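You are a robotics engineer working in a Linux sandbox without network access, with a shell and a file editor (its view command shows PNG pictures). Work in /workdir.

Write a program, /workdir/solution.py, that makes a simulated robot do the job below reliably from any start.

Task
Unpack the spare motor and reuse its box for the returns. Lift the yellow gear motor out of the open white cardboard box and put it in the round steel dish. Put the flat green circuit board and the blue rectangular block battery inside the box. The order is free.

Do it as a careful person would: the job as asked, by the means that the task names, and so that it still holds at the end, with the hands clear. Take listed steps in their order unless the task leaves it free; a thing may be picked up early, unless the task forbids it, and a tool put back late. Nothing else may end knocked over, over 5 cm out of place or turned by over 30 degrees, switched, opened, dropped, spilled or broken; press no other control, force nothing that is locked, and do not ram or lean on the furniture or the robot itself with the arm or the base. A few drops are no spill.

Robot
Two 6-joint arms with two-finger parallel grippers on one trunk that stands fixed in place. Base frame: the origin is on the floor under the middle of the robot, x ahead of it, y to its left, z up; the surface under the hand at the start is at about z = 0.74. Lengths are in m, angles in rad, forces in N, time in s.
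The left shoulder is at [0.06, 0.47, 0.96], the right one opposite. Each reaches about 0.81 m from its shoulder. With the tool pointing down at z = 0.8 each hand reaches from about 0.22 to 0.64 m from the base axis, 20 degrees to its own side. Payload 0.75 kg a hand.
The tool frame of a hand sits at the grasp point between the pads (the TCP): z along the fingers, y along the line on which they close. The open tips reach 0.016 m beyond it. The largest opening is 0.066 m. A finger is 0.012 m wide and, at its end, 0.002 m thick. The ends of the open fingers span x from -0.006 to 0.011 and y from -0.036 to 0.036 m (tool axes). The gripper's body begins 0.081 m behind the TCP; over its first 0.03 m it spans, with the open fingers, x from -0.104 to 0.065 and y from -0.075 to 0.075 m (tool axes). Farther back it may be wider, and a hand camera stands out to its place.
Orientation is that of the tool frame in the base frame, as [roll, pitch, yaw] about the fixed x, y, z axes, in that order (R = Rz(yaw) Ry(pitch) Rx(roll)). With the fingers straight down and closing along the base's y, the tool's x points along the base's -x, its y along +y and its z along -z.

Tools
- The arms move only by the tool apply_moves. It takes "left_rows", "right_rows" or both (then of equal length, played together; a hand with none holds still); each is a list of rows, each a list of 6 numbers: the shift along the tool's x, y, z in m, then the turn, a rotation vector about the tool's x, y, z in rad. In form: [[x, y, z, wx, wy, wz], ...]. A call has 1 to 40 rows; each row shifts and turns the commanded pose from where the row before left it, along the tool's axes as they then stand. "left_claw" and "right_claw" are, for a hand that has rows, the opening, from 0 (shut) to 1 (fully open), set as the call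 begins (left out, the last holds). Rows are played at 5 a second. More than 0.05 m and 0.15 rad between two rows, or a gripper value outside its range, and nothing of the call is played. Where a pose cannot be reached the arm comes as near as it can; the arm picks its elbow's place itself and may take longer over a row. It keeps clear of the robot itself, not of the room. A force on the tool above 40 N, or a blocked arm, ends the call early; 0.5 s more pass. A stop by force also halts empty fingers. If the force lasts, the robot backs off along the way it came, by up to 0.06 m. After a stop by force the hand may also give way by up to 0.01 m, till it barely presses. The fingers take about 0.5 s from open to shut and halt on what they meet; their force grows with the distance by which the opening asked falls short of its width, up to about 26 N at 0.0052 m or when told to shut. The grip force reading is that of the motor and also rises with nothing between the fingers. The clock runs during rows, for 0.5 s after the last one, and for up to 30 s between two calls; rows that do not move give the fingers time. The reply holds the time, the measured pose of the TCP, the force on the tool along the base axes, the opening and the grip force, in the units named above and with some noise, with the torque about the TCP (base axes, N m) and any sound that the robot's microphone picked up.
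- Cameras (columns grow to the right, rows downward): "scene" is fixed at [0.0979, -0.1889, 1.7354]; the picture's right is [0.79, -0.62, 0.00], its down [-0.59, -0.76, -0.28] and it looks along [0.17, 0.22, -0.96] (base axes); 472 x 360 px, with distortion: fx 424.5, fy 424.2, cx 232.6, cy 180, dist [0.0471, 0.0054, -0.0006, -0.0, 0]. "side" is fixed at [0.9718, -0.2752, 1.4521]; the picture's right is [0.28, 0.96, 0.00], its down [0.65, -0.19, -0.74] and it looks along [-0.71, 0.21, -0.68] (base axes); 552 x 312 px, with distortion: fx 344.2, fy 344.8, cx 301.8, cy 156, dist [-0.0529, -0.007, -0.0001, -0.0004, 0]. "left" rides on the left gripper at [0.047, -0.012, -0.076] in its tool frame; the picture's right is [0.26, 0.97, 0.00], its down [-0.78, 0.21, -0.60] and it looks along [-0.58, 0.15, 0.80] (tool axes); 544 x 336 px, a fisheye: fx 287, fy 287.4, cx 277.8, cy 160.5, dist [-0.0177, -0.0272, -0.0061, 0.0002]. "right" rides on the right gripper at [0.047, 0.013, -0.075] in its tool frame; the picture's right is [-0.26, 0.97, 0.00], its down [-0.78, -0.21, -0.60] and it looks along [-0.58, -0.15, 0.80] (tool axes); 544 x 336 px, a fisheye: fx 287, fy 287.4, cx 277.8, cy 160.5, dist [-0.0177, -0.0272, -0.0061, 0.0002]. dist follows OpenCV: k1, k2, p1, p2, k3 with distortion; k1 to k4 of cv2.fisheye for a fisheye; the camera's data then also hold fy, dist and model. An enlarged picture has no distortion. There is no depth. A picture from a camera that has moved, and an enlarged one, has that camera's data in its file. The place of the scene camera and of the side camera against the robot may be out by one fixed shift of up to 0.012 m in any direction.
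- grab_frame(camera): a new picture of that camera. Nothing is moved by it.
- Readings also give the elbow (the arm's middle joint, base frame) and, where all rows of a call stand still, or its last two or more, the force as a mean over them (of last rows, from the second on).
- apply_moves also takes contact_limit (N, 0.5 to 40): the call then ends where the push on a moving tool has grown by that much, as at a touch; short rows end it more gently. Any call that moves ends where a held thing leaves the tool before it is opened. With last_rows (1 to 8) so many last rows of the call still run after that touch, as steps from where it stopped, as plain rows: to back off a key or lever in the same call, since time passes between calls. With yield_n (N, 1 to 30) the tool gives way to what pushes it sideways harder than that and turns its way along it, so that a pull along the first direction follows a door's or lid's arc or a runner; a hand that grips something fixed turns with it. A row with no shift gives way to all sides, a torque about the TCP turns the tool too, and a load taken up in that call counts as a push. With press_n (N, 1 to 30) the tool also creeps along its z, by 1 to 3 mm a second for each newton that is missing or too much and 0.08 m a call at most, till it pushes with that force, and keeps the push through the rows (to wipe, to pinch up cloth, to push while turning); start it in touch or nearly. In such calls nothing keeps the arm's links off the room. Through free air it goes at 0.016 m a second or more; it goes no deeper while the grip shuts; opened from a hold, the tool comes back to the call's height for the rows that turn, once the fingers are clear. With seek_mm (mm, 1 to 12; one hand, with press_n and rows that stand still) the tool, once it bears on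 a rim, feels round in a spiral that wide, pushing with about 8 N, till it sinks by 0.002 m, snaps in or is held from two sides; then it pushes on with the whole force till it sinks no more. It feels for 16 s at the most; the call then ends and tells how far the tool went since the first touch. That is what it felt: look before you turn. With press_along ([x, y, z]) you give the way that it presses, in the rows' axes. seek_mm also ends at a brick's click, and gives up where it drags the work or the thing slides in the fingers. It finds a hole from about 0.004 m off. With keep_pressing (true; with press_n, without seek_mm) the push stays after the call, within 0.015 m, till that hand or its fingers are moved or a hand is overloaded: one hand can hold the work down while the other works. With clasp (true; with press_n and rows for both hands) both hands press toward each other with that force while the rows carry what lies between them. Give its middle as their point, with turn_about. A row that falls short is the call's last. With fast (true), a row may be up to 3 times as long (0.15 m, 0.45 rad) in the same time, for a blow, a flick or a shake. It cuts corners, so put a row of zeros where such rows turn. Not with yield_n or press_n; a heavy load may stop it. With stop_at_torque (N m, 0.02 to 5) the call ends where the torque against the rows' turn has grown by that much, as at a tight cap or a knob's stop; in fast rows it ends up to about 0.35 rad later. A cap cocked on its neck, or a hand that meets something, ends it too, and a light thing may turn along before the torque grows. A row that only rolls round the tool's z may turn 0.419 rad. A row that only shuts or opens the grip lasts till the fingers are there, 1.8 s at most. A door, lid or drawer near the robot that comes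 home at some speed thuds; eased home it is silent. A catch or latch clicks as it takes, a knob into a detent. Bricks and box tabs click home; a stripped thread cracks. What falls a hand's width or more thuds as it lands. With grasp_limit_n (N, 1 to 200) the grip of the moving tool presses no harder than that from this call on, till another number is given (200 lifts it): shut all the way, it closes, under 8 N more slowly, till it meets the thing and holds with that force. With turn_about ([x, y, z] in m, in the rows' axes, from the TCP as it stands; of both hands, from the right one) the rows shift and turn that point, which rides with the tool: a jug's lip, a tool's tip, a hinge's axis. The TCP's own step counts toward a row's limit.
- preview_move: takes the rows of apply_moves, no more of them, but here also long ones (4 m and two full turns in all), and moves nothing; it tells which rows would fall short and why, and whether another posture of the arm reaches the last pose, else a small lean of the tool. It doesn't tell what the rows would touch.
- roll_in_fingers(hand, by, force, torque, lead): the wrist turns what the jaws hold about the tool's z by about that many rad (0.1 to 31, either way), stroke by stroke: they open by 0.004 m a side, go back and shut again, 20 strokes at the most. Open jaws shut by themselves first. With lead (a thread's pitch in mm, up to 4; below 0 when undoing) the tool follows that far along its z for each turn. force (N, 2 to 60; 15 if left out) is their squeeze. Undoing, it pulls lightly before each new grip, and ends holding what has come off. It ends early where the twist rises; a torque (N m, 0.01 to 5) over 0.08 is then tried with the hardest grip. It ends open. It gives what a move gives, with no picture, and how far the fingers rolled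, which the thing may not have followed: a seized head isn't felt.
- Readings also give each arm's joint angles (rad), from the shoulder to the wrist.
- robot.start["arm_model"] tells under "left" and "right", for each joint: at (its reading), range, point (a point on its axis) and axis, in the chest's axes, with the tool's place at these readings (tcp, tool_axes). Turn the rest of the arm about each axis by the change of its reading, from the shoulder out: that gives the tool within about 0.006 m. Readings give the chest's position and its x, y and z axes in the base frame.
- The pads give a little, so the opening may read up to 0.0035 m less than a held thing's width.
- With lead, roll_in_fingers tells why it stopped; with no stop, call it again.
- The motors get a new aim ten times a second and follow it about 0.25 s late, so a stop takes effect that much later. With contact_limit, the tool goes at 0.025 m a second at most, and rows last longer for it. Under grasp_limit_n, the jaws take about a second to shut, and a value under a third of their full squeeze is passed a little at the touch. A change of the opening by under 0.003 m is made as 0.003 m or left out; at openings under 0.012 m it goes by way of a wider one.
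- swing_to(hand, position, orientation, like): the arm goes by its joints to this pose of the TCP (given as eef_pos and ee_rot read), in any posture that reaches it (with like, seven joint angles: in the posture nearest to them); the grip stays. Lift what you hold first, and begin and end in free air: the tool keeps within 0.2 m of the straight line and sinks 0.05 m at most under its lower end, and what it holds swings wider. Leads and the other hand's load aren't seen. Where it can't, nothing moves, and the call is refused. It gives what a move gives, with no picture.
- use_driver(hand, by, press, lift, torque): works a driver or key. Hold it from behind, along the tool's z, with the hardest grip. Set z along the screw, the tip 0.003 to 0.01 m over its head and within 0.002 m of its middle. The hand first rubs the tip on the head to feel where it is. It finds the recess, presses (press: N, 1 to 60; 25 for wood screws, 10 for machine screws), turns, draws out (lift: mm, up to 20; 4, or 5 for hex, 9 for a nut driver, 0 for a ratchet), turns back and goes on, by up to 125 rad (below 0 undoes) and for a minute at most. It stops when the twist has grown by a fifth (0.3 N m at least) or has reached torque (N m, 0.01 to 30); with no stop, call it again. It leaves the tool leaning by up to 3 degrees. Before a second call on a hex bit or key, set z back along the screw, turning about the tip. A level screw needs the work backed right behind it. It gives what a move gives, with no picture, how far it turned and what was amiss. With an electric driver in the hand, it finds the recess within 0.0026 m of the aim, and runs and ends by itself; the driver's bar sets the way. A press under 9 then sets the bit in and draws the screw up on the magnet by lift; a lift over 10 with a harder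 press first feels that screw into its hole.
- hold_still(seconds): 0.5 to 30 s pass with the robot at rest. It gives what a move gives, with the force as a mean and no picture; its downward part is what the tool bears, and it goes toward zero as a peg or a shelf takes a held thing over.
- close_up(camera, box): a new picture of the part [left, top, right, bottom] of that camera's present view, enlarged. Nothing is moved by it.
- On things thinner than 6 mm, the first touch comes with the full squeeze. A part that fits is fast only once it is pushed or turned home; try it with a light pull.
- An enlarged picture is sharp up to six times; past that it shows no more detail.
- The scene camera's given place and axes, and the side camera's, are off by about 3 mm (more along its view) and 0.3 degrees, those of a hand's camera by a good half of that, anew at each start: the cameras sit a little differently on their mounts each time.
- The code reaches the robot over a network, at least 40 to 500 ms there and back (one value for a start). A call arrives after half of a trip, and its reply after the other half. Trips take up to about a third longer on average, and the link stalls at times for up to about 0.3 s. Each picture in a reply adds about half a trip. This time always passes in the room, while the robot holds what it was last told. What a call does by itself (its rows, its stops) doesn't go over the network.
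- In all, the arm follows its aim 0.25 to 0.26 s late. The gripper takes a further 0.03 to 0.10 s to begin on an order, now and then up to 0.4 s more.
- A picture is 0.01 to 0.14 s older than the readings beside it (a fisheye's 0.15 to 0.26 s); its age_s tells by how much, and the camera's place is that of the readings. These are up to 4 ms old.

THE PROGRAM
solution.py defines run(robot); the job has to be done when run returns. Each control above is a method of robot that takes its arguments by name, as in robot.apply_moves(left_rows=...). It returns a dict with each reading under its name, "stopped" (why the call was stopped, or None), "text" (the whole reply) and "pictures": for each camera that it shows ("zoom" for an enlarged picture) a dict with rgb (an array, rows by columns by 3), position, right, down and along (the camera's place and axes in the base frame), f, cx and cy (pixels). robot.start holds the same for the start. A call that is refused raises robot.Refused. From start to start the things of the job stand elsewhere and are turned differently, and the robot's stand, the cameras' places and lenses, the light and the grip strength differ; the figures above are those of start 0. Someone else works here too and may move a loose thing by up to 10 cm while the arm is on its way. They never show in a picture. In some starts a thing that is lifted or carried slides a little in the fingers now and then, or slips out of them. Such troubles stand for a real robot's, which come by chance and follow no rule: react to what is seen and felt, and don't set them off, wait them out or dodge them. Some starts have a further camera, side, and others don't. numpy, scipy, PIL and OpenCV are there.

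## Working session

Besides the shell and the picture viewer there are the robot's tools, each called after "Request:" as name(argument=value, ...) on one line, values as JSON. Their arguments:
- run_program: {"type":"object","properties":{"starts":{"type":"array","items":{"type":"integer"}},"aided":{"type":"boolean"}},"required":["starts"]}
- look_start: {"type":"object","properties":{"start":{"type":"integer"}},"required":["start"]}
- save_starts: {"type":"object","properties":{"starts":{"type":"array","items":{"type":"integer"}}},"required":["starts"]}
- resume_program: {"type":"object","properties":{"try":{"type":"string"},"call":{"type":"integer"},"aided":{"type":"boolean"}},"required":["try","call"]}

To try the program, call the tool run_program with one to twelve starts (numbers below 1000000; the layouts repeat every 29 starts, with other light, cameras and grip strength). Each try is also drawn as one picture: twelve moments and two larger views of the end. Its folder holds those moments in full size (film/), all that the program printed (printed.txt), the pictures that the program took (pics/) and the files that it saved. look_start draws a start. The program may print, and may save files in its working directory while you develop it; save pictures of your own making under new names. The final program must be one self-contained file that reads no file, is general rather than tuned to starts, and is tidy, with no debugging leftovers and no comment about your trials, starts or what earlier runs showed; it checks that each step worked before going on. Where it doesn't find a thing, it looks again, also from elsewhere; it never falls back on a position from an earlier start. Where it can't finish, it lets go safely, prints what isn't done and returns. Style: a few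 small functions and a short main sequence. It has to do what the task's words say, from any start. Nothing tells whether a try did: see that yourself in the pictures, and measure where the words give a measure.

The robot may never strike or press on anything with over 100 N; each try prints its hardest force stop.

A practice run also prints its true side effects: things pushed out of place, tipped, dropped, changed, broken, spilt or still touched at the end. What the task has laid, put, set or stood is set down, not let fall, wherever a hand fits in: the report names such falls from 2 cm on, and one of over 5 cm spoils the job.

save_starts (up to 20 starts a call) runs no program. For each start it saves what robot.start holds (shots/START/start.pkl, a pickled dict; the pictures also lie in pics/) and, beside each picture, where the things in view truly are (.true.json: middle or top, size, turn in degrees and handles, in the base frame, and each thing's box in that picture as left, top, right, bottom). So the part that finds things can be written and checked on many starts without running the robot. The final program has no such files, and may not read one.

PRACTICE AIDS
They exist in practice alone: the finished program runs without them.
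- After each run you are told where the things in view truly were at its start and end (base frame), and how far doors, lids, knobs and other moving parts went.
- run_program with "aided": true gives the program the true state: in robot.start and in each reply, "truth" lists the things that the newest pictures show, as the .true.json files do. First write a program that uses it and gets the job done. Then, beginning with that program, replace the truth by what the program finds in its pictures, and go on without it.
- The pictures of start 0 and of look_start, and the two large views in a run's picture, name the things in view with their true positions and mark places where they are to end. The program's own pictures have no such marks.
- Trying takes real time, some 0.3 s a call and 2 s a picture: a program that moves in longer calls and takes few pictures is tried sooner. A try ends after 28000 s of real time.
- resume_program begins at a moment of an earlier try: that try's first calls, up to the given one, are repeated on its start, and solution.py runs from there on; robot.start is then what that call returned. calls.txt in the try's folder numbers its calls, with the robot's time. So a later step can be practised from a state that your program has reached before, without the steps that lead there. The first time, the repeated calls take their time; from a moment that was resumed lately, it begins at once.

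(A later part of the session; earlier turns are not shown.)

Request:
run_program(starts=[101,102,103,104,105,106,107,108,109,110,111,112], aided=true)

```text
start 101: the program ran to its end; ended at 348 s after 212 calls; force stops 0; side effects: none; picture: runs/030_start101/film.png
truly, at the start (base frame, m): gear motor middle [0.415, 0.061, 0.766], turned 90.0 degrees; parts dish top [0.312, 0.313, 0.754], turned 38.0 degrees; blinker kit board middle [0.614, 0.044, 0.746], turned -91.0 degrees; spares box middle [0.413, 0.058, 0.788], turned 90.0 degrees; block battery middle [0.301, -0.257, 0.764], turned -53.0 degrees; red probe middle [0.478, -0.115, 0.745], turned -90.0 degrees; black probe middle [0.52, -0.115, 0.745], turned -90.0 degrees; foam pad middle [0.413, 0.058, 0.748], turned 90.0 degrees; green rechargeable cell middle [0.496, 0.0, 0.748], turned -90.0 degrees; soldering iron middle [0.506, 0.236, 0.78], turned -90.0 degrees; orange rechargeable cell middle [0.511, 0.0, 0.748], turned -90.0 degrees; steel parts dish middle [0.312, 0.313, 0.761], turned 38.0 degrees; blue rechargeable cell middle [0.526, 0.0, 0.748], turned -90.0 degrees; cell tray middle [0.52, 0.0, 0.744], turned -90.0 degrees; purple rechargeable cell middle [0.541, 0.0, 0.748], turned -90.0 degrees; red test lead middle [0.49, -0.294, 0.746]
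truly, at the end (base frame, m): gear motor middle [0.324, 0.315, 0.766], turned 51.0 degrees; parts dish top [0.312, 0.313, 0.754], turned 38.0 degrees; blinker kit board middle [0.414, 0.047, 0.753], turned 3.0 degrees; spares box middle [0.408, 0.056, 0.788], turned 90.0 degrees; block battery middle [0.41, 0.085, 0.759], turned 1.0 degrees; spares box lid middle [0.33, -0.4, 0.744], turned -90.0 degrees; steel parts dish middle [0.312, 0.313, 0.761], turned 38.0 degrees; supply lead plug middle [0.513, 0.469, 0.768], turned -90.0 degrees; LED lamp board middle [0.505, 0.45, 0.749], turned -90.0 degrees; microfibre cloth middle [0.339, 0.758, 0.761], its own corners [[0.384, 0.861, 0.743], [0.42, 0.745, 0.743], [0.289, 0.628, 0.743], [0.339, 0.817, 0.804]], 28% lying open; nail brush middle [0.5, 0.62, 0.757], turned -80.0 degrees; red test lead middle [0.49, -0.294, 0.746]
truly, parts that move: switch plunger slides from 0 (shut) to 2 (open) mm: -0 at the start, -0 to -0 on the way, -0 at the end; meter dial turns from 0 (shut) to 270 (open) degrees: 0 at the start, 0 to 0 on the way, 0 at the end; motor axle turns from 0 (shut) to 360 (open) degrees: -0 at the start, -0 to -0 on the way, -0 at the end; heat dial turns from 0 (shut) to 270 (open) degrees: 0 at the start, 0 to 0 on the way, 0 at the end; station power key slides from 0 (shut) to 2 (open) mm: -0 at the start, -0 to -0 on the way, -0 at the end; fan power key slides from 0 (shut) to 2 (open) mm: -0 at the start, -0 to -0 on the way, -0 at the end

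start 102: the program ran to its end; ended at 224 s after 156 calls; force stops 0; side effects: none; picture: runs/030_start102/film.png
truly, at the start (base frame, m): gear motor middle [0.29, 0.038, 0.766], turned -118.0 degrees; parts dish top [0.252, 0.235, 0.754], turned 152.0 degrees; blinker kit board middle [0.579, 0.008, 0.746], turned 160.0 degrees; spares box middle [0.293, 0.039, 0.788], turned -118.0 degrees; block battery middle [0.23, -0.261, 0.764], turned 82.0 degrees; soldering iron middle [0.456, 0.186, 0.78], turned -90.0 degrees; red test lead plug middle [0.51, -0.36, 0.779], turned -90.0 degrees; iron stand middle [0.455, 0.172, 0.763], turned -90.0 degrees; steel parts dish middle [0.252, 0.235, 0.761], turned 152.0 degrees; black test lead plug middle [0.51, -0.33, 0.779], turned -90.0 degrees; spares box lid middle [0.28, -0.45, 0.744], turned -90.0 degrees; red test lead middle [0.44, -0.344, 0.746]; meter dial middle [0.56, -0.345, 0.778], turned to 0.0 degrees (shut 0.0, open 270.0); new carbon filter middle [0.565, -0.482, 0.745], turned -90.0 degrees; push switch bin middle [0.52, -0.627, 0.765], turned -90.0 degrees; tin of brass wool middle [0.54, 0.165, 0.755], turned -90.0 degrees
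truly, at the end (base frame, m): gear motor middle [0.246, 0.243, 0.766], turned -131.0 degrees; parts dish top [0.252, 0.235, 0.754], turned 152.0 degrees; blinker kit board middle [0.289, 0.034, 0.755], turned 146.0 degrees; spares box middle [0.293, 0.042, 0.788], turned -118.0 degrees; block battery middle [0.307, 0.066, 0.757], turned -35.0 degrees; spares box lid middle [0.28, -0.45, 0.744], turned -90.0 degrees; supply lead plug middle [0.463, 0.419, 0.768], turned -90.0 degrees; motor axle middle [0.223, 0.247, 0.763], turned to -0.0 degrees (shut 0.0, open 360.0); nail brush middle [0.45, 0.57, 0.757], turned -80.0 degrees; LED lamp board middle [0.455, 0.4, 0.749], turned -90.0 degrees; red test lead middle [0.44, -0.344, 0.746]; microfibre cloth middle [0.289, 0.708, 0.761], its own corners [[0.334, 0.811, 0.743], [0.37, 0.695, 0.743], [0.239, 0.578, 0.743], [0.289, 0.767, 0.804]], 28% lying open; steel parts dish middle [0.252, 0.235, 0.761], turned 152.0 degrees; red test lead plug middle [0.51, -0.36, 0.779], turned -90.0 degrees; black test lead plug middle [0.51, -0.33, 0.779], turned -90.0 degrees; supply lead middle [0.532, 0.39, 0.76]
truly, parts that move: meter dial turns from 0 (shut) to 270 (open) degrees: 0 at the start, 0 to 0 on the way, 0 at the end; front case latch turns from 0 (shut) to 178 (open) degrees: 178 at the start, 178 to 178 on the way, 178 at the end; switch plunger slides from 0 (shut) to 2 (open) mm: -0 at the start, -0 to -0 on the way, -0 at the end; voltage dial turns from 0 (shut) to 270 (open) degrees: 0 at the start, 0 to 0 on the way, 0 at the end; heat dial turns from 0 (shut) to 270 (open) degrees: 0 at the start, 0 to 0 on the way, 0 at the end; station power key slides from 0 (shut) to 2 (open) mm: -0 at the start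, -0 to -0 on the way, -0 at the end; motor axle turns from 0 (shut) to 360 (open) degrees: -0 at the start, -0 to -0 on the way, -0 at the end; fan power key slides from 0 (shut) to 2 (open) mm: -0 at the start, -0 to -0 on the way, -0 at the end

start 103: the program ran to its end; ended at 272 s after 171 calls; force stops 0; side effects: none; picture: runs/030_start103/film.png
truly, at the start (base frame, m): gear motor middle [0.381, -0.04, 0.766], turned -66.0 degrees; parts dish top [0.358, 0.242, 0.754], turned 5.0 degrees; blinker kit board middle [0.613, 0.059, 0.746], turned 90.0 degrees; spares box middle [0.382, -0.037, 0.788], turned -66.0 degrees; block battery middle [0.243, -0.25, 0.764], turned 125.0 degrees; steel parts dish middle [0.358, 0.242, 0.761], turned 5.0 degrees; foam pad middle [0.382, -0.037, 0.748], turned -66.0 degrees; soldering iron middle [0.506, 0.236, 0.78], turned -90.0 degrees; green rechargeable cell middle [0.496, 0.0, 0.748], turned -90.0 degrees; iron stand middle [0.505, 0.222, 0.763], turned -90.0 degrees; red probe middle [0.478, -0.115, 0.745], turned -90.0 degrees; orange rechargeable cell middle [0.511, 0.0, 0.748], turned -90.0 degrees; blue rechargeable cell middle [0.526, 0.0, 0.748], turned -90.0 degrees; cell tray middle [0.52, 0.0, 0.744], turned -90.0 degrees; black probe middle [0.52, -0.115, 0.745], turned -90.0 degrees; purple rechargeable cell middle [0.541, 0.0, 0.748], turned -90.0 degrees
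truly, at the end (base frame, m): gear motor middle [0.371, 0.237, 0.766], turned 38.0 degrees; parts dish top [0.358, 0.242, 0.754], turned 5.0 degrees; blinker kit board middle [0.381, -0.041, 0.753], turned -156.0 degrees; spares box middle [0.377, -0.032, 0.788], turned -66.0 degrees; block battery middle [0.376, -0.028, 0.78], turned 24.0 degrees; spares box lid middle [0.33, -0.4, 0.744], turned -90.0 degrees; supply lead plug middle [0.513, 0.469, 0.768], turned -90.0 degrees; steel parts dish middle [0.358, 0.242, 0.761], turned 5.0 degrees; LED lamp board middle [0.505, 0.45, 0.749], turned -90.0 degrees; nail brush middle [0.5, 0.62, 0.757], turned -80.0 degrees; microfibre cloth middle [0.339, 0.758, 0.761], its own corners [[0.384, 0.861, 0.743], [0.42, 0.745, 0.743], [0.289, 0.628, 0.743], [0.339, 0.817, 0.804]], 28% lying open; red test lead middle [0.49, -0.294, 0.746]
truly, parts that move: switch plunger slides from 0 (shut) to 2 (open) mm: -0 at the start, -0 to -0 on the way, -0 at the end; voltage dial turns from 0 (shut) to 270 (open) degrees: 0 at the start, 0 to 0 on the way, 0 at the end; meter dial turns from 0 (shut) to 270 (open) degrees: 0 at the start, 0 to 0 on the way, 0 at the end; motor axle turns from 0 (shut) to 360 (open) degrees: -0 at the start, -0 to -0 on the way, -0 at the end; heat dial turns from 0 (shut) to 270 (open) degrees: 0 at the start, 0 to 0 on the way, 0 at the end; station power key slides from 0 (shut) to 2 (open) mm: -0 at the start, -0 to -0 on the way, -0 at the end; fan power key slides from 0 (shut) to 2 (open) mm: -0 at the start, -0 to -0 on the way, -0 at the end
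Trouble: the circuit board doesn't show where it was.

start 104: the program ran to its end; ended at 265 s after 172 calls; force stops 0; side effects: none; picture: runs/030_start104/film.png
truly, at the start (base frame, m): gear motor middle [0.385, -0.141, 0.766], turned 74.0 degrees; parts dish top [0.305, 0.137, 0.754], turned 15.0 degrees; blinker kit board middle [0.604, -0.058, 0.746], turned 102.0 degrees; spares box middle [0.382, -0.143, 0.788], turned 74.0 degrees; block battery middle [0.282, -0.295, 0.764], turned 74.0 degrees; steel parts dish middle [0.305, 0.137, 0.761], turned 15.0 degrees; foam pad middle [0.382, -0.143, 0.748], turned 74.0 degrees; soldering iron middle [0.506, 0.136, 0.78], turned -90.0 degrees; iron stand middle [0.505, 0.122, 0.763], turned -90.0 degrees; red probe middle [0.478, -0.215, 0.745], turned -90.0 degrees; green rechargeable cell middle [0.496, -0.1, 0.748], turned -90.0 degrees; black probe middle [0.52, -0.215, 0.745], turned -90.0 degrees; orange rechargeable cell middle [0.511, -0.1, 0.748], turned -90.0 degrees; blue rechargeable cell middle [0.526, -0.1, 0.748], turned -90.0 degrees
truly, at the end (base frame, m): gear motor middle [0.307, 0.133, 0.766], turned 70.0 degrees; parts dish top [0.305, 0.137, 0.754], turned 15.0 degrees; blinker kit board middle [0.382, -0.154, 0.756], turned -15.0 degrees; spares box middle [0.382, -0.147, 0.788], turned 73.0 degrees; block battery middle [0.379, -0.141, 0.783], turned -17.0 degrees; spares box lid middle [0.33, -0.5, 0.744], turned -90.0 degrees; microfibre cloth middle [0.339, 0.658, 0.761], its own corners [[0.384, 0.761, 0.743], [0.42, 0.645, 0.743], [0.289, 0.528, 0.743], [0.339, 0.717, 0.804]], 28% lying open; nail brush middle [0.5, 0.52, 0.757], turned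 -80.0 degrees; supply lead plug middle [0.513, 0.369, 0.768], turned -90.0 degrees; red test lead middle [0.49, -0.394, 0.746]; LED lamp board middle [0.505, 0.35, 0.749], turned -90.0 degrees; red test lead plug middle [0.56, -0.41, 0.779], turned -90.0 degrees; black test lead plug middle [0.56, -0.38, 0.779], turned -90.0 degrees
truly, parts that move: voltage dial turns from 0 (shut) to 270 (open) degrees: 0 at the start, 0 to 0 on the way, 0 at the end; heat dial turns from 0 (shut) to 270 (open) degrees: 0 at the start, 0 to 0 on the way, 0 at the end; motor axle turns from 0 (shut) to 360 (open) degrees: -0 at the start, -0 to -0 on the way, -0 at the end; fan power key slides from 0 (shut) to 2 (open) mm: -0 at the start, -0 to -0 on the way, -0 at the end

start 105: the program ran to its end; ended at 285 s after 170 calls; force stops 0; side effects: none; picture: runs/030_start105/film.png
truly, at the start (base frame, m): gear motor middle [0.293, -0.048, 0.766], turned 139.0 degrees; parts dish top [0.274, 0.268, 0.754], turned 89.0 degrees; blinker kit board middle [0.57, 0.015, 0.746], turned -90.0 degrees; spares box middle [0.294, -0.051, 0.788], turned 139.0 degrees; block battery middle [0.429, -0.27, 0.764], turned 90.0 degrees; motor axle middle [0.297, -0.025, 0.763], turned to -0.0 degrees (shut 0.0, open 360.0); soldering iron middle [0.506, 0.186, 0.78], turned -90.0 degrees; steel parts dish middle [0.274, 0.268, 0.761], turned 89.0 degrees; foam pad middle [0.294, -0.051, 0.748], turned 139.0 degrees; iron stand middle [0.505, 0.172, 0.763], turned -90.0 degrees; red probe middle [0.478, -0.165, 0.745], turned -90.0 degrees; green rechargeable cell middle [0.496, -0.05, 0.748], turned -90.0 degrees; orange rechargeable cell middle [0.511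, -0.05, 0.748], turned -90.0 degrees; blue rechargeable cell middle [0.526, -0.05, 0.748], turned -90.0 degrees; tin of brass wool middle [0.59, 0.165, 0.755], turned -90.0 degrees; black probe middle [0.52, -0.165, 0.745], turned -90.0 degrees
truly, at the end (base frame, m): gear motor middle [0.28, 0.271, 0.766], turned -131.0 degrees; parts dish top [0.274, 0.268, 0.754], turned 89.0 degrees; blinker kit board middle [0.294, -0.053, 0.755], turned -128.0 degrees; spares box middle [0.295, -0.052, 0.788], turned 140.0 degrees; block battery middle [0.298, -0.061, 0.785], turned 51.0 degrees; spares box lid middle [0.33, -0.45, 0.744], turned -90.0 degrees; steel parts dish middle [0.274, 0.268, 0.761], turned 89.0 degrees; microfibre cloth middle [0.339, 0.708, 0.761], its own corners [[0.384, 0.811, 0.743], [0.42, 0.695, 0.743], [0.289, 0.578, 0.743], [0.339, 0.767, 0.804]], 28% lying open; supply lead plug middle [0.513, 0.419, 0.768], turned -90.0 degrees; nail brush middle [0.5, 0.57, 0.757], turned -80.0 degrees; LED lamp board middle [0.505, 0.4, 0.749], turned -90.0 degrees; red test lead middle [0.49, -0.344, 0.746]; red test lead plug middle [0.56, -0.36, 0.779], turned -90.0 degrees
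truly, parts that move: motor axle turns from 0 (shut) to 360 (open) degrees: -0 at the start, -0 to -0 on the way, -0 at the end; voltage dial turns from 0 (shut) to 270 (open) degrees: 0 at the start, 0 to 0 on the way, 0 at the end; meter dial turns from 0 (shut) to 270 (open) degrees: 0 at the start, 0 to 0 on the way, 0 at the end; heat dial turns from 0 (shut) to 270 (open) degrees: 0 at the start, 0 to 0 on the way, 0 at the end; fan power key slides from 0 (shut) to 2 (open) mm: -0 at the start, -0 to -0 on the way, -0 at the end; station power key slides from 0 (shut) to 2 (open) mm: -0 at the start, -0 to -0 on the way, -0 at the end

start 106: the program ran to its end; ended at 628 s after 398 calls; force stops 0; side effects: none; picture: runs/030_start106/film.png
truly, at the start (base frame, m): gear motor middle [0.279, -0.044, 0.766], turned 104.0 degrees; parts dish top [0.322, 0.122, 0.754], turned -168.0 degrees; blinker kit board middle [0.552, -0.015, 0.746], turned 100.0 degrees; spares box middle [0.278, -0.047, 0.788], turned 104.0 degrees; block battery middle [0.344, -0.189, 0.764], turned -108.0 degrees; black test lead plug middle [0.51, -0.33, 0.779], turned -90.0 degrees; red test lead plug middle [0.51, -0.36, 0.779], turned -90.0 degrees; steel parts dish middle [0.322, 0.122, 0.761], turned -168.0 degrees; red test lead middle [0.44, -0.344, 0.746]; meter dial middle [0.56, -0.345, 0.778], turned to 0.0 degrees (shut 0.0, open 270.0); black test lead middle [0.502, -0.278, 0.746]; soldering iron middle [0.456, 0.186, 0.78], turned -90.0 degrees; motor axle middle [0.296, -0.027, 0.763], turned to -0.0 degrees (shut 0.0, open 360.0); red probe middle [0.428, -0.165, 0.745], turned -90.0 degrees; black probe middle [0.47, -0.165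, 0.745], turned -90.0 degrees; multimeter middle [0.57, -0.345, 0.758], turned -90.0 degrees
truly, at the end (base frame, m): gear motor middle [0.331, 0.116, 0.766], turned 38.0 degrees; parts dish top [0.322, 0.122, 0.754], turned -168.0 degrees; blinker kit board middle [0.618, -0.006, 0.746], turned 99.0 degrees; spares box middle [0.278, -0.047, 0.788], turned 104.0 degrees; block battery middle [0.279, -0.045, 0.778], turned -164.0 degrees; spares box lid middle [0.28, -0.45, 0.744], turned -90.0 degrees; supply lead plug middle [0.463, 0.419, 0.768], turned -90.0 degrees; nail brush middle [0.45, 0.57, 0.757], turned -80.0 degrees; microfibre cloth middle [0.289, 0.708, 0.761], its own corners [[0.334, 0.811, 0.743], [0.37, 0.695, 0.743], [0.239, 0.578, 0.743], [0.289, 0.767, 0.804]], 28% lying open; LED lamp board middle [0.455, 0.4, 0.749], turned -90.0 degrees; red test lead middle [0.44, -0.344, 0.746]; red test lead plug middle [0.51, -0.36, 0.779], turned -90.0 degrees; black test lead plug middle [0.51, -0.33, 0.779], turned -90.0 degrees; supply lead middle [0.532, 0.39, 0.76]; cross screwdriver middle [0.525, 0.55, 0.755], turned -86.0 degrees; push switch bin middle [0.52, -0.627, 0.765], turned -90.0 degrees
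truly, parts that move: meter dial turns from 0 (shut) to 270 (open) degrees: 0 at the start, 0 to 0 on the way, 0 at the end; motor axle turns from 0 (shut) to 360 (open) degrees: -0 at the start, -0 to -0 on the way, -0 at the end; switch plunger slides from 0 (shut) to 2 (open) mm: -0 at the start, -0 to -0 on the way, -0 at the end; voltage dial turns from 0 (shut) to 270 (open) degrees: 0 at the start, 0 to 0 on the way, 0 at the end; supply power key slides from 0 (shut) to 2 (open) mm: -0 at the start, -0 to -0 on the way, -0 at the end; heat dial turns from 0 (shut) to 270 (open) degrees: 0 at the start, 0 to 0 on the way, 0 at the end; station power key slides from 0 (shut) to 2 (open) mm: -0 at the start, -0 to -0 on the way, -0 at the end; tester power key slides from 0 (shut) to 2 (open) mm: -0 at the start, -0 to -0 on the way, -0 at the end
Trouble: the circuit board lies otherwise than it did.
Trouble: something is in the hand's way.
Trouble: something is in the hand's way.
Trouble: something is in the hand's way.
Trouble: something is in the hand's way.
Trouble: something is in the hand's way.
Not done: the circuit board isn't in the box.

start 107: the program ran to its end; ended at 231 s after 165 calls; force stops 0; side effects: none; picture: runs/030_start107/film.png
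truly, at the start (base frame, m): gear motor middle [0.344, -0.172, 0.766], turned -78.0 degrees; parts dish top [0.268, 0.07, 0.754], turned 175.0 degrees; blinker kit board middle [0.574, -0.058, 0.746], turned 28.0 degrees; spares box middle [0.345, -0.169, 0.788], turned -78.0 degrees; block battery middle [0.288, -0.282, 0.764], turned 130.0 degrees; steel parts dish middle [0.268, 0.07, 0.761], turned 175.0 degrees; soldering iron middle [0.456, 0.136, 0.78], turned -90.0 degrees; iron stand middle [0.455, 0.122, 0.763], turned -90.0 degrees; green rechargeable cell middle [0.446, -0.1, 0.748], turned -90.0 degrees; orange rechargeable cell middle [0.461, -0.1, 0.748], turned -90.0 degrees; blue rechargeable cell middle [0.476, -0.1, 0.748], turned -90.0 degrees; cell tray middle [0.47, -0.1, 0.744], turned -90.0 degrees; tin of brass wool middle [0.54, 0.115, 0.755], turned -90.0 degrees; purple rechargeable cell middle [0.491, -0.1, 0.748], turned -90.0 degrees; reel of solder middle [0.557, 0.05, 0.755], turned 150.0 degrees; foam pad middle [0.345, -0.169, 0.748], turned -78.0 degrees
truly, at the end (base frame, m): gear motor middle [0.279, 0.067, 0.766], turned 37.0 degrees; parts dish top [0.268, 0.07, 0.754], turned 176.0 degrees; blinker kit board middle [0.343, -0.181, 0.755], turned 1.0 degrees; spares box middle [0.345, -0.17, 0.788], turned -78.0 degrees; block battery middle [0.33, -0.143, 0.76], turned 10.0 degrees; spares box lid middle [0.28, -0.5, 0.744], turned -90.0 degrees; microfibre cloth middle [0.289, 0.658, 0.761], its own corners [[0.334, 0.761, 0.743], [0.37, 0.645, 0.743], [0.239, 0.528, 0.743], [0.289, 0.717, 0.804]], 28% lying open; nail brush middle [0.45, 0.52, 0.757], turned -80.0 degrees; supply lead plug middle [0.463, 0.369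, 0.768], turned -90.0 degrees; red test lead middle [0.44, -0.394, 0.746]; black test lead plug middle [0.51, -0.38, 0.779], turned -90.0 degrees; LED lamp board middle [0.455, 0.35, 0.749], turned -90.0 degrees; cross screwdriver middle [0.525, 0.5, 0.755], turned -86.0 degrees; meter dial middle [0.56, -0.395, 0.778], turned to 0.0 degrees (shut 0.0, open 270.0); black test lead middle [0.502, -0.328, 0.746]; supply lead middle [0.532, 0.34, 0.76]
truly, parts that move: meter dial turns from 0 (shut) to 270 (open) degrees: 0 at the start, 0 to 0 on the way, 0 at the end; motor axle turns from 0 (shut) to 360 (open) degrees: -0 at the start, -0 to -0 on the way, -0 at the end; voltage dial turns from 0 (shut) to 270 (open) degrees: 0 at the start, 0 to 0 on the way, 0 at the end; heat dial turns from 0 (shut) to 270 (open) degrees: 0 at the start, 0 to 0 on the way, 0 at the end; fan power key slides from 0 (shut) to 2 (open) mm: -0 at the start, -0 to -0 on the way, -0 at the end
Trouble: the circuit board lies otherwise than it did.

start 108: the program ran to its end; ended at 259 s after 151 calls; force stops 0; side effects: none; picture: runs/030_start108/film.png
truly, at the start (base frame, m): gear motor middle [0.258, -0.18, 0.766], turned -175.0 degrees; parts dish top [0.293, 0.145, 0.754], turned -162.0 degrees; blinker kit board middle [0.446, -0.01, 0.746], turned -2.0 degrees; spares box middle [0.261, -0.182, 0.788], turned -175.0 degrees; block battery middle [0.267, -0.363, 0.764], turned 38.0 degrees; soldering iron middle [0.456, 0.136, 0.78], turned -90.0 degrees; steel parts dish middle [0.293, 0.145, 0.761], turned -162.0 degrees; green rechargeable cell middle [0.446, -0.1, 0.748], turned -90.0 degrees; orange rechargeable cell middle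 [0.461, -0.1, 0.748], turned -90.0 degrees; iron stand middle [0.455, 0.122, 0.763], turned -90.0 degrees; blue rechargeable cell middle [0.476, -0.1, 0.748], turned -90.0 degrees; cell tray middle [0.47, -0.1, 0.744], turned -90.0 degrees; purple rechargeable cell middle [0.491, -0.1, 0.748], turned -90.0 degrees; reel of solder middle [0.557, 0.05, 0.755], turned 150.0 degrees; tin of brass wool middle [0.54, 0.115, 0.755], turned -90.0 degrees; foam pad middle [0.261, -0.182, 0.748], turned -175.0 degrees
truly, at the end (base frame, m): gear motor middle [0.299, 0.142, 0.766], turned 67.0 degrees; parts dish top [0.293, 0.144, 0.754], turned -162.0 degrees; blinker kit board middle [0.253, -0.181, 0.753], turned 95.0 degrees; spares box middle [0.263, -0.182, 0.788], turned -175.0 degrees; block battery middle [0.292, -0.178, 0.758], turned 97.0 degrees; spares box lid middle [0.28, -0.5, 0.744], turned -90.0 degrees; microfibre cloth middle [0.289, 0.658, 0.761], its own corners [[0.334, 0.761, 0.743], [0.37, 0.645, 0.743], [0.239, 0.528, 0.743], [0.289, 0.717, 0.804]], 28% lying open; nail brush middle [0.45, 0.52, 0.757], turned -80.0 degrees; supply lead plug middle [0.463, 0.369, 0.768], turned -90.0 degrees; red test lead middle [0.44, -0.394, 0.746]; red test lead plug middle [0.51, -0.41, 0.779], turned -90.0 degrees; LED lamp board middle [0.455, 0.35, 0.749], turned -90.0 degrees; black test lead plug middle [0.51, -0.38, 0.779], turned -90.0 degrees; cross screwdriver middle [0.525, 0.5, 0.755], turned -86.0 degrees; meter dial middle [0.56, -0.395, 0.778], turned to 0.0 degrees (shut 0.0, open 270.0); black test lead middle [0.502, -0.328, 0.746]
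truly, parts that move: meter dial turns from 0 (shut) to 270 (open) degrees: 0 at the start, 0 to 0 on the way, 0 at the end; voltage dial turns from 0 (shut) to 270 (open) degrees: 0 at the start, 0 to 0 on the way, 0 at the end; supply power key slides from 0 (shut) to 2 (open) mm: -0 at the start, -0 to -0 on the way, -0 at the end; heat dial turns from 0 (shut) to 270 (open) degrees: 0 at the start, 0 to 0 on the way, 0 at the end; motor axle turns from 0 (shut) to 360 (open) degrees: -0 at the start, -0 to -0 on the way, -0 at the end

start 109: the program ran to its end; ended at 231 s after 157 calls; force stops 0; side effects: none; picture: runs/030_start109/film.png
truly, at the start (base frame, m): gear motor middle [0.294, 0.183, 0.766], turned -29.0 degrees; parts dish top [0.281, 0.455, 0.754], turned 102.0 degrees; blinker kit board middle [0.586, 0.193, 0.746], turned 92.0 degrees; spares box middle [0.293, 0.186, 0.788], turned -29.0 degrees; block battery middle [0.329, -0.162, 0.764], turned 135.0 degrees; push switch middle [0.52, -0.429, 0.777], turned 7.0 degrees; push switch bin middle [0.52, -0.427, 0.765], turned -90.0 degrees; display bin middle [0.56, -0.481, 0.765], turned -90.0 degrees; brass potentiometer bin middle [0.56, -0.427, 0.765], turned -90.0 degrees; front corner bin middle [0.54, -0.561, 0.765], turned -90.0 degrees; front case latch middle [0.567, -0.393, 0.765], turned to 178.0 degrees (shut 0.0, open 178.0); blue socket jumper wire middle [0.591, -0.559, 0.778]; display module middle [0.571, -0.481, 0.747], turned -90.0 degrees; red pin jumper wire middle [0.574, -0.579, 0.767]; blue socket jumper wire middle [0.599, -0.566, 0.776]; stepper driver board middle [0.6, -0.42, 0.764], turned -89.0 degrees
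truly, at the end (base frame, m): gear motor middle [0.293, 0.459, 0.766], turned 90.0 degrees; parts dish top [0.281, 0.455, 0.754], turned 102.0 degrees; blinker kit board middle [0.297, 0.184, 0.753], turned 59.0 degrees; spares box middle [0.292, 0.188, 0.788], turned -28.0 degrees; block battery middle [0.267, 0.203, 0.759], turned 59.0 degrees; motor axle middle [0.313, 0.471, 0.763], turned to -0.0 degrees (shut 0.0, open 360.0); steel parts dish middle [0.281, 0.455, 0.761], turned 102.0 degrees; soldering iron middle [0.456, 0.386, 0.78], turned -90.0 degrees; spares box lid middle [0.28, -0.25, 0.744], turned -90.0 degrees; iron stand middle [0.455, 0.372, 0.763], turned -90.0 degrees; supply lead plug middle [0.463, 0.619, 0.768], turned -90.0 degrees; LED lamp board middle [0.455, 0.6, 0.749], turned -90.0 degrees; push switch bin middle [0.52, -0.427, 0.765], turned -90.0 degrees; iron cord middle [0.533, 0.475, 0.751]; supply lead middle [0.532, 0.59, 0.76]; front corner bin middle [0.54, -0.561, 0.765], turned -90.0 degrees
truly, parts that move: front case latch turns from 0 (shut) to 178 (open) degrees: 178 at the start, 178 to 178 on the way, 178 at the end; switch plunger slides from 0 (shut) to 2 (open) mm: -0 at the start, -0 to -0 on the way, -0 at the end; motor axle turns from 0 (shut) to 360 (open) degrees: -0 at the start, -0 to -0 on the way, -0 at the end; meter dial turns from 0 (shut) to 270 (open) degrees: 0 at the start, 0 to 0 on the way, 0 at the end; voltage dial turns from 0 (shut) to 270 (open) degrees: 0 at the start, 0 to 0 on the way, 0 at the end; heat dial turns from 0 (shut) to 270 (open) degrees: 0 at the start, 0 to 0 on the way, 0 at the end; station power key slides from 0 (shut) to 2 (open) mm: -0 at the start, -0 to -0 on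 the way, -0 at the end; fan power key slides from 0 (shut) to 2 (open) mm: -0 at the start, -0 to -0 on the way, -0 at the end
Trouble: the battery doesn't show in the box.

start 110: the program ran to its end; ended at 298 s after 178 calls; force stops 0; side effects: none; picture: runs/030_start110/film.png
truly, at the start (base frame, m): gear motor middle [0.315, -0.066, 0.766], turned 62.0 degrees; parts dish top [0.587, 0.147, 0.754], turned -4.0 degrees; blinker kit board middle [0.631, -0.277, 0.746], turned 57.0 degrees; spares box middle [0.312, -0.067, 0.788], turned 62.0 degrees; block battery middle [0.371, -0.206, 0.764], turned -71.0 degrees; red probe middle [0.398, -0.278, 0.745], turned -135.0 degrees; black probe middle [0.428, -0.308, 0.745], turned -135.0 degrees; foam pad middle [0.312, -0.067, 0.748], turned 62.0 degrees; black test lead plug middle [0.34, -0.453, 0.779], turned -135.0 degrees; green rechargeable cell middle [0.492, -0.209, 0.748], turned -135.0 degrees; black test lead middle [0.37, -0.41, 0.746]; orange rechargeable cell middle [0.502, -0.22, 0.748], turned -135.0 degrees; red test lead middle [0.28, -0.413, 0.746]; red test lead plug middle [0.318, -0.474, 0.779], turned -135.0 degrees; blue rechargeable cell middle [0.513, -0.23, 0.748], turned -135.0 degrees; cell tray middle [0.509, -0.226, 0.744], turned -135.0 degrees
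truly, at the end (base frame, m): gear motor middle [0.593, 0.151, 0.766], turned 64.0 degrees; parts dish top [0.587, 0.147, 0.754], turned -4.0 degrees; blinker kit board middle [0.312, -0.074, 0.753], turned -19.0 degrees; spares box middle [0.312, -0.066, 0.788], turned 62.0 degrees; block battery middle [0.324, -0.039, 0.759], turned 159.0 degrees; red test lead plug middle [0.318, -0.474, 0.779], turned -135.0 degrees; black test lead plug middle [0.34, -0.453, 0.779], turned -135.0 degrees; meter dial middle [0.364, -0.499, 0.778], turned to 0.0 degrees (shut 0.0, open 270.0); red test lead middle [0.28, -0.413, 0.746]; multimeter middle [0.371, -0.506, 0.758], turned -135.0 degrees; black test lead middle [0.37, -0.41, 0.746]; new carbon filter middle [0.271, -0.599, 0.745], turned -135.0 degrees; push switch middle [0.14, -0.647, 0.774], turned -46.0 degrees; push switch middle [0.159, -0.665, 0.775], turned -133.0 degrees; push switch middle [0.15, -0.661, 0.775], turned -123.0 degrees; push switch middle [0.127, -0.661, 0.779], turned 135.0 degrees
truly, parts that move: meter dial turns from 0 (shut) to 270 (open) degrees: 0 at the start, 0 to 0 on the way, 0 at the end; front case latch turns from 0 (shut) to 178 (open) degrees: 178 at the start, 178 to 178 on the way, 178 at the end; switch plunger slides from 0 (shut) to 2 (open) mm: -0 at the start, -0 to -0 on the way, -0 at the end; motor axle turns from 0 (shut) to 360 (open) degrees: -0 at the start, -0 to -0 on the way, -0 at the end; kitchen scale tare button slides from 0 (shut) to 2 (open) mm: -0 at the start, -0 to -0 on the way, -0 at the end; tester power key slides from 0 (shut) to 2 (open) mm: -0 at the start, -0 to -0 on the way, -0 at the end; fan power key slides from 0 (shut) to 2 (open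) mm: -0 at the start, -0 to -0 on the way, -0 at the end

start 111: the program ran to its end; ended at 234 s after 154 calls; force stops 0; side effects: none; picture: runs/030_start111/film.png
truly, at the start (base frame, m): gear motor middle [0.274, -0.102, 0.766], turned -170.0 degrees; parts dish top [0.352, 0.117, 0.754], turned -23.0 degrees; blinker kit board middle [0.605, -0.173, 0.746], turned 175.0 degrees; spares box middle [0.277, -0.104, 0.788], turned -170.0 degrees; block battery middle [0.318, -0.372, 0.764], turned -49.0 degrees; steel parts dish middle [0.352, 0.117, 0.761], turned -23.0 degrees; foam pad middle [0.277, -0.104, 0.748], turned -170.0 degrees; soldering iron middle [0.506, 0.036, 0.78], turned -90.0 degrees; iron stand middle [0.505, 0.022, 0.763], turned -90.0 degrees; supply lead plug middle [0.513, 0.269, 0.768], turned -90.0 degrees; tin of brass wool middle [0.59, 0.015, 0.755], turned -90.0 degrees; LED lamp board middle [0.505, 0.25, 0.749], turned -90.0 degrees; iron cord middle [0.583, 0.125, 0.751]; red probe middle [0.478, -0.315, 0.745], turned -90.0 degrees; green rechargeable cell middle [0.496, -0.2, 0.748], turned -90.0 degrees; reel of solder middle [0.607, -0.05, 0.755], turned 150.0 degrees
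truly, at the end (base frame, m): gear motor middle [0.352, 0.112, 0.766], turned 68.0 degrees; parts dish top [0.352, 0.117, 0.754], turned -23.0 degrees; blinker kit board middle [0.273, -0.104, 0.755], turned -78.0 degrees; spares box middle [0.277, -0.104, 0.788], turned -170.0 degrees; block battery middle [0.276, -0.107, 0.785], turned 100.0 degrees; microfibre cloth middle [0.339, 0.558, 0.761], its own corners [[0.384, 0.661, 0.743], [0.42, 0.545, 0.743], [0.289, 0.428, 0.743], [0.339, 0.617, 0.804]], 28% lying open; spares box lid middle [0.33, -0.6, 0.744], turned -90.0 degrees; red test lead middle [0.49, -0.494, 0.746]; nail brush middle [0.5, 0.42, 0.757], turned -80.0 degrees; red probe middle [0.478, -0.315, 0.745], turned -90.0 degrees; black test lead plug middle [0.56, -0.48, 0.779], turned -90.0 degrees; red test lead plug middle [0.56, -0.51, 0.779], turned -90.0 degrees; black test lead middle [0.552, -0.428, 0.746]; black probe middle [0.52, -0.315, 0.745], turned -90.0 degrees
truly, parts that move: voltage dial turns from 0 (shut) to 270 (open) degrees: 0 at the start, 0 to 0 on the way, 0 at the end; station power key slides from 0 (shut) to 2 (open) mm: -0 at the start, -0 to -0 on the way, -0 at the end; motor axle turns from 0 (shut) to 360 (open) degrees: -0 at the start, -0 to -0 on the way, -0 at the end

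start 112: the program ran to its end; ended at 399 s after 229 calls; force stops 0; side effects: none; picture: runs/030_start112/film.png
truly, at the start (base frame, m): gear motor middle [0.293, 0.131, 0.766], turned 74.0 degrees; parts dish top [0.342, 0.37, 0.754], turned -105.0 degrees; blinker kit board middle [0.639, 0.149, 0.746], turned -10.0 degrees; spares box middle [0.29, 0.129, 0.788], turned 74.0 degrees; block battery middle [0.314, -0.197, 0.764], turned -10.0 degrees; red probe middle [0.478, -0.015, 0.745], turned -90.0 degrees; black probe middle [0.52, -0.015, 0.745], turned -90.0 degrees; foam pad middle [0.29, 0.129, 0.748], turned 74.0 degrees; red test lead middle [0.49, -0.194, 0.746]; steel parts dish middle [0.342, 0.37, 0.761], turned -105.0 degrees; black test lead plug middle [0.56, -0.18, 0.779], turned -90.0 degrees; green rechargeable cell middle [0.496, 0.1, 0.748], turned -90.0 degrees; black test lead middle [0.552, -0.128, 0.746]; soldering iron middle [0.506, 0.336, 0.78], turned -90.0 degrees; orange rechargeable cell middle [0.511, 0.1, 0.748], turned -90.0 degrees; red test lead plug middle [0.56, -0.21, 0.779], turned -90.0 degrees
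truly, at the end (base frame, m): gear motor middle [0.352, 0.372, 0.766], turned 64.0 degrees; parts dish top [0.342, 0.37, 0.754], turned -105.0 degrees; blinker kit board middle [0.286, 0.119, 0.753], turned 166.0 degrees; spares box middle [0.286, 0.13, 0.788], turned 72.0 degrees; block battery middle [0.29, 0.159, 0.758], turned 166.0 degrees; steel parts dish middle [0.342, 0.37, 0.761], turned -105.0 degrees; spares box lid middle [0.33, -0.3, 0.744], turned -90.0 degrees; soldering iron middle [0.506, 0.336, 0.78], turned -90.0 degrees; supply lead plug middle [0.513, 0.569, 0.768], turned -90.0 degrees; LED lamp board middle [0.505, 0.55, 0.749], turned -90.0 degrees; iron stand middle [0.505, 0.322, 0.763], turned -90.0 degrees
truly, parts that move: motor axle turns from 0 (shut) to 360 (open) degrees: -0 at the start, -0 to -0 on the way, -0 at the end; meter dial turns from 0 (shut) to 270 (open) degrees: 0 at the start, 0 to 0 on the way, 0 at the end; switch plunger slides from 0 (shut) to 2 (open) mm: -0 at the start, -0 to -0 on the way, -0 at the end; fan power key slides from 0 (shut) to 2 (open) mm: -0 at the start, -0 to -0 on the way, -0 at the end; heat dial turns from 0 (shut) to 270 (open) degrees: 0 at the start, 0 to 0 on the way, 0 at the end
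Trouble: the circuit board lies otherwise than it did.
Trouble: the circuit board slipped out of the fingers.
```

```bash
cd /workdir; ls; ls dev; ls runs | tail -15; wc -l dev/p*.py solution.py
```

```text
dev
pics
runs
shots
solution.py
start0
body.pkl
build_022.py
build_023.py
build_029.py
c9
cache9.py
col.py
common.py
d9.py
dr.sh
drop.py
drop2.py
ds
ds.py
e1.py
ed.py
ev.py
exp_a.py
exp_b.py
exp_c.py
exp_d.py
fitm.py
g0.png
g12.png
g18.png
g24.png
g6.png
good_020.py
h.png
h1.png
kin.py
lay.py
lib0.py
mk.sh
mk2.sh
mkrim.py
mot.py
o1.txt
o2.txt
ortho.py
p1_see.py
p2_021.py
p2_find.py
p2_old.py
p3_arm.py
p4_plan.py
p5_act.py
pics.py
plan_after.txt
plan_before.txt
prof.py
rec.py
reg.pkl
reg.py
replay.py
rim.pkl
rimvar.py
show.py
t10.py
t11.py
t12.py
t13.py
t14.py
t15.py
t16.py
t2.py
t3.py
t4.py
t5.py
t6.py
t7.py
t8.py
t9.py
t_find.py
v1.py
v10.py
v2.py
v3.py
v4.py
v5.py
v6.py
v7.py
v8.py
v9.py
028_start82
028_start84
029_start100
030_start101
030_start102
030_start103
030_start104
030_start105
030_start106
030_start107
030_start108
030_start109
030_start110
030_start111
030_start112
   245 dev/p1_see.py
   252 dev/p2_021.py
   269 dev/p2_find.py
   144 dev/p2_old.py
   184 dev/p3_arm.py
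   144 dev/p4_plan.py
   322 dev/p5_act.py
     8 dev/pics.py
    20 dev/prof.py
  1198 solution.py
  2786 total
```

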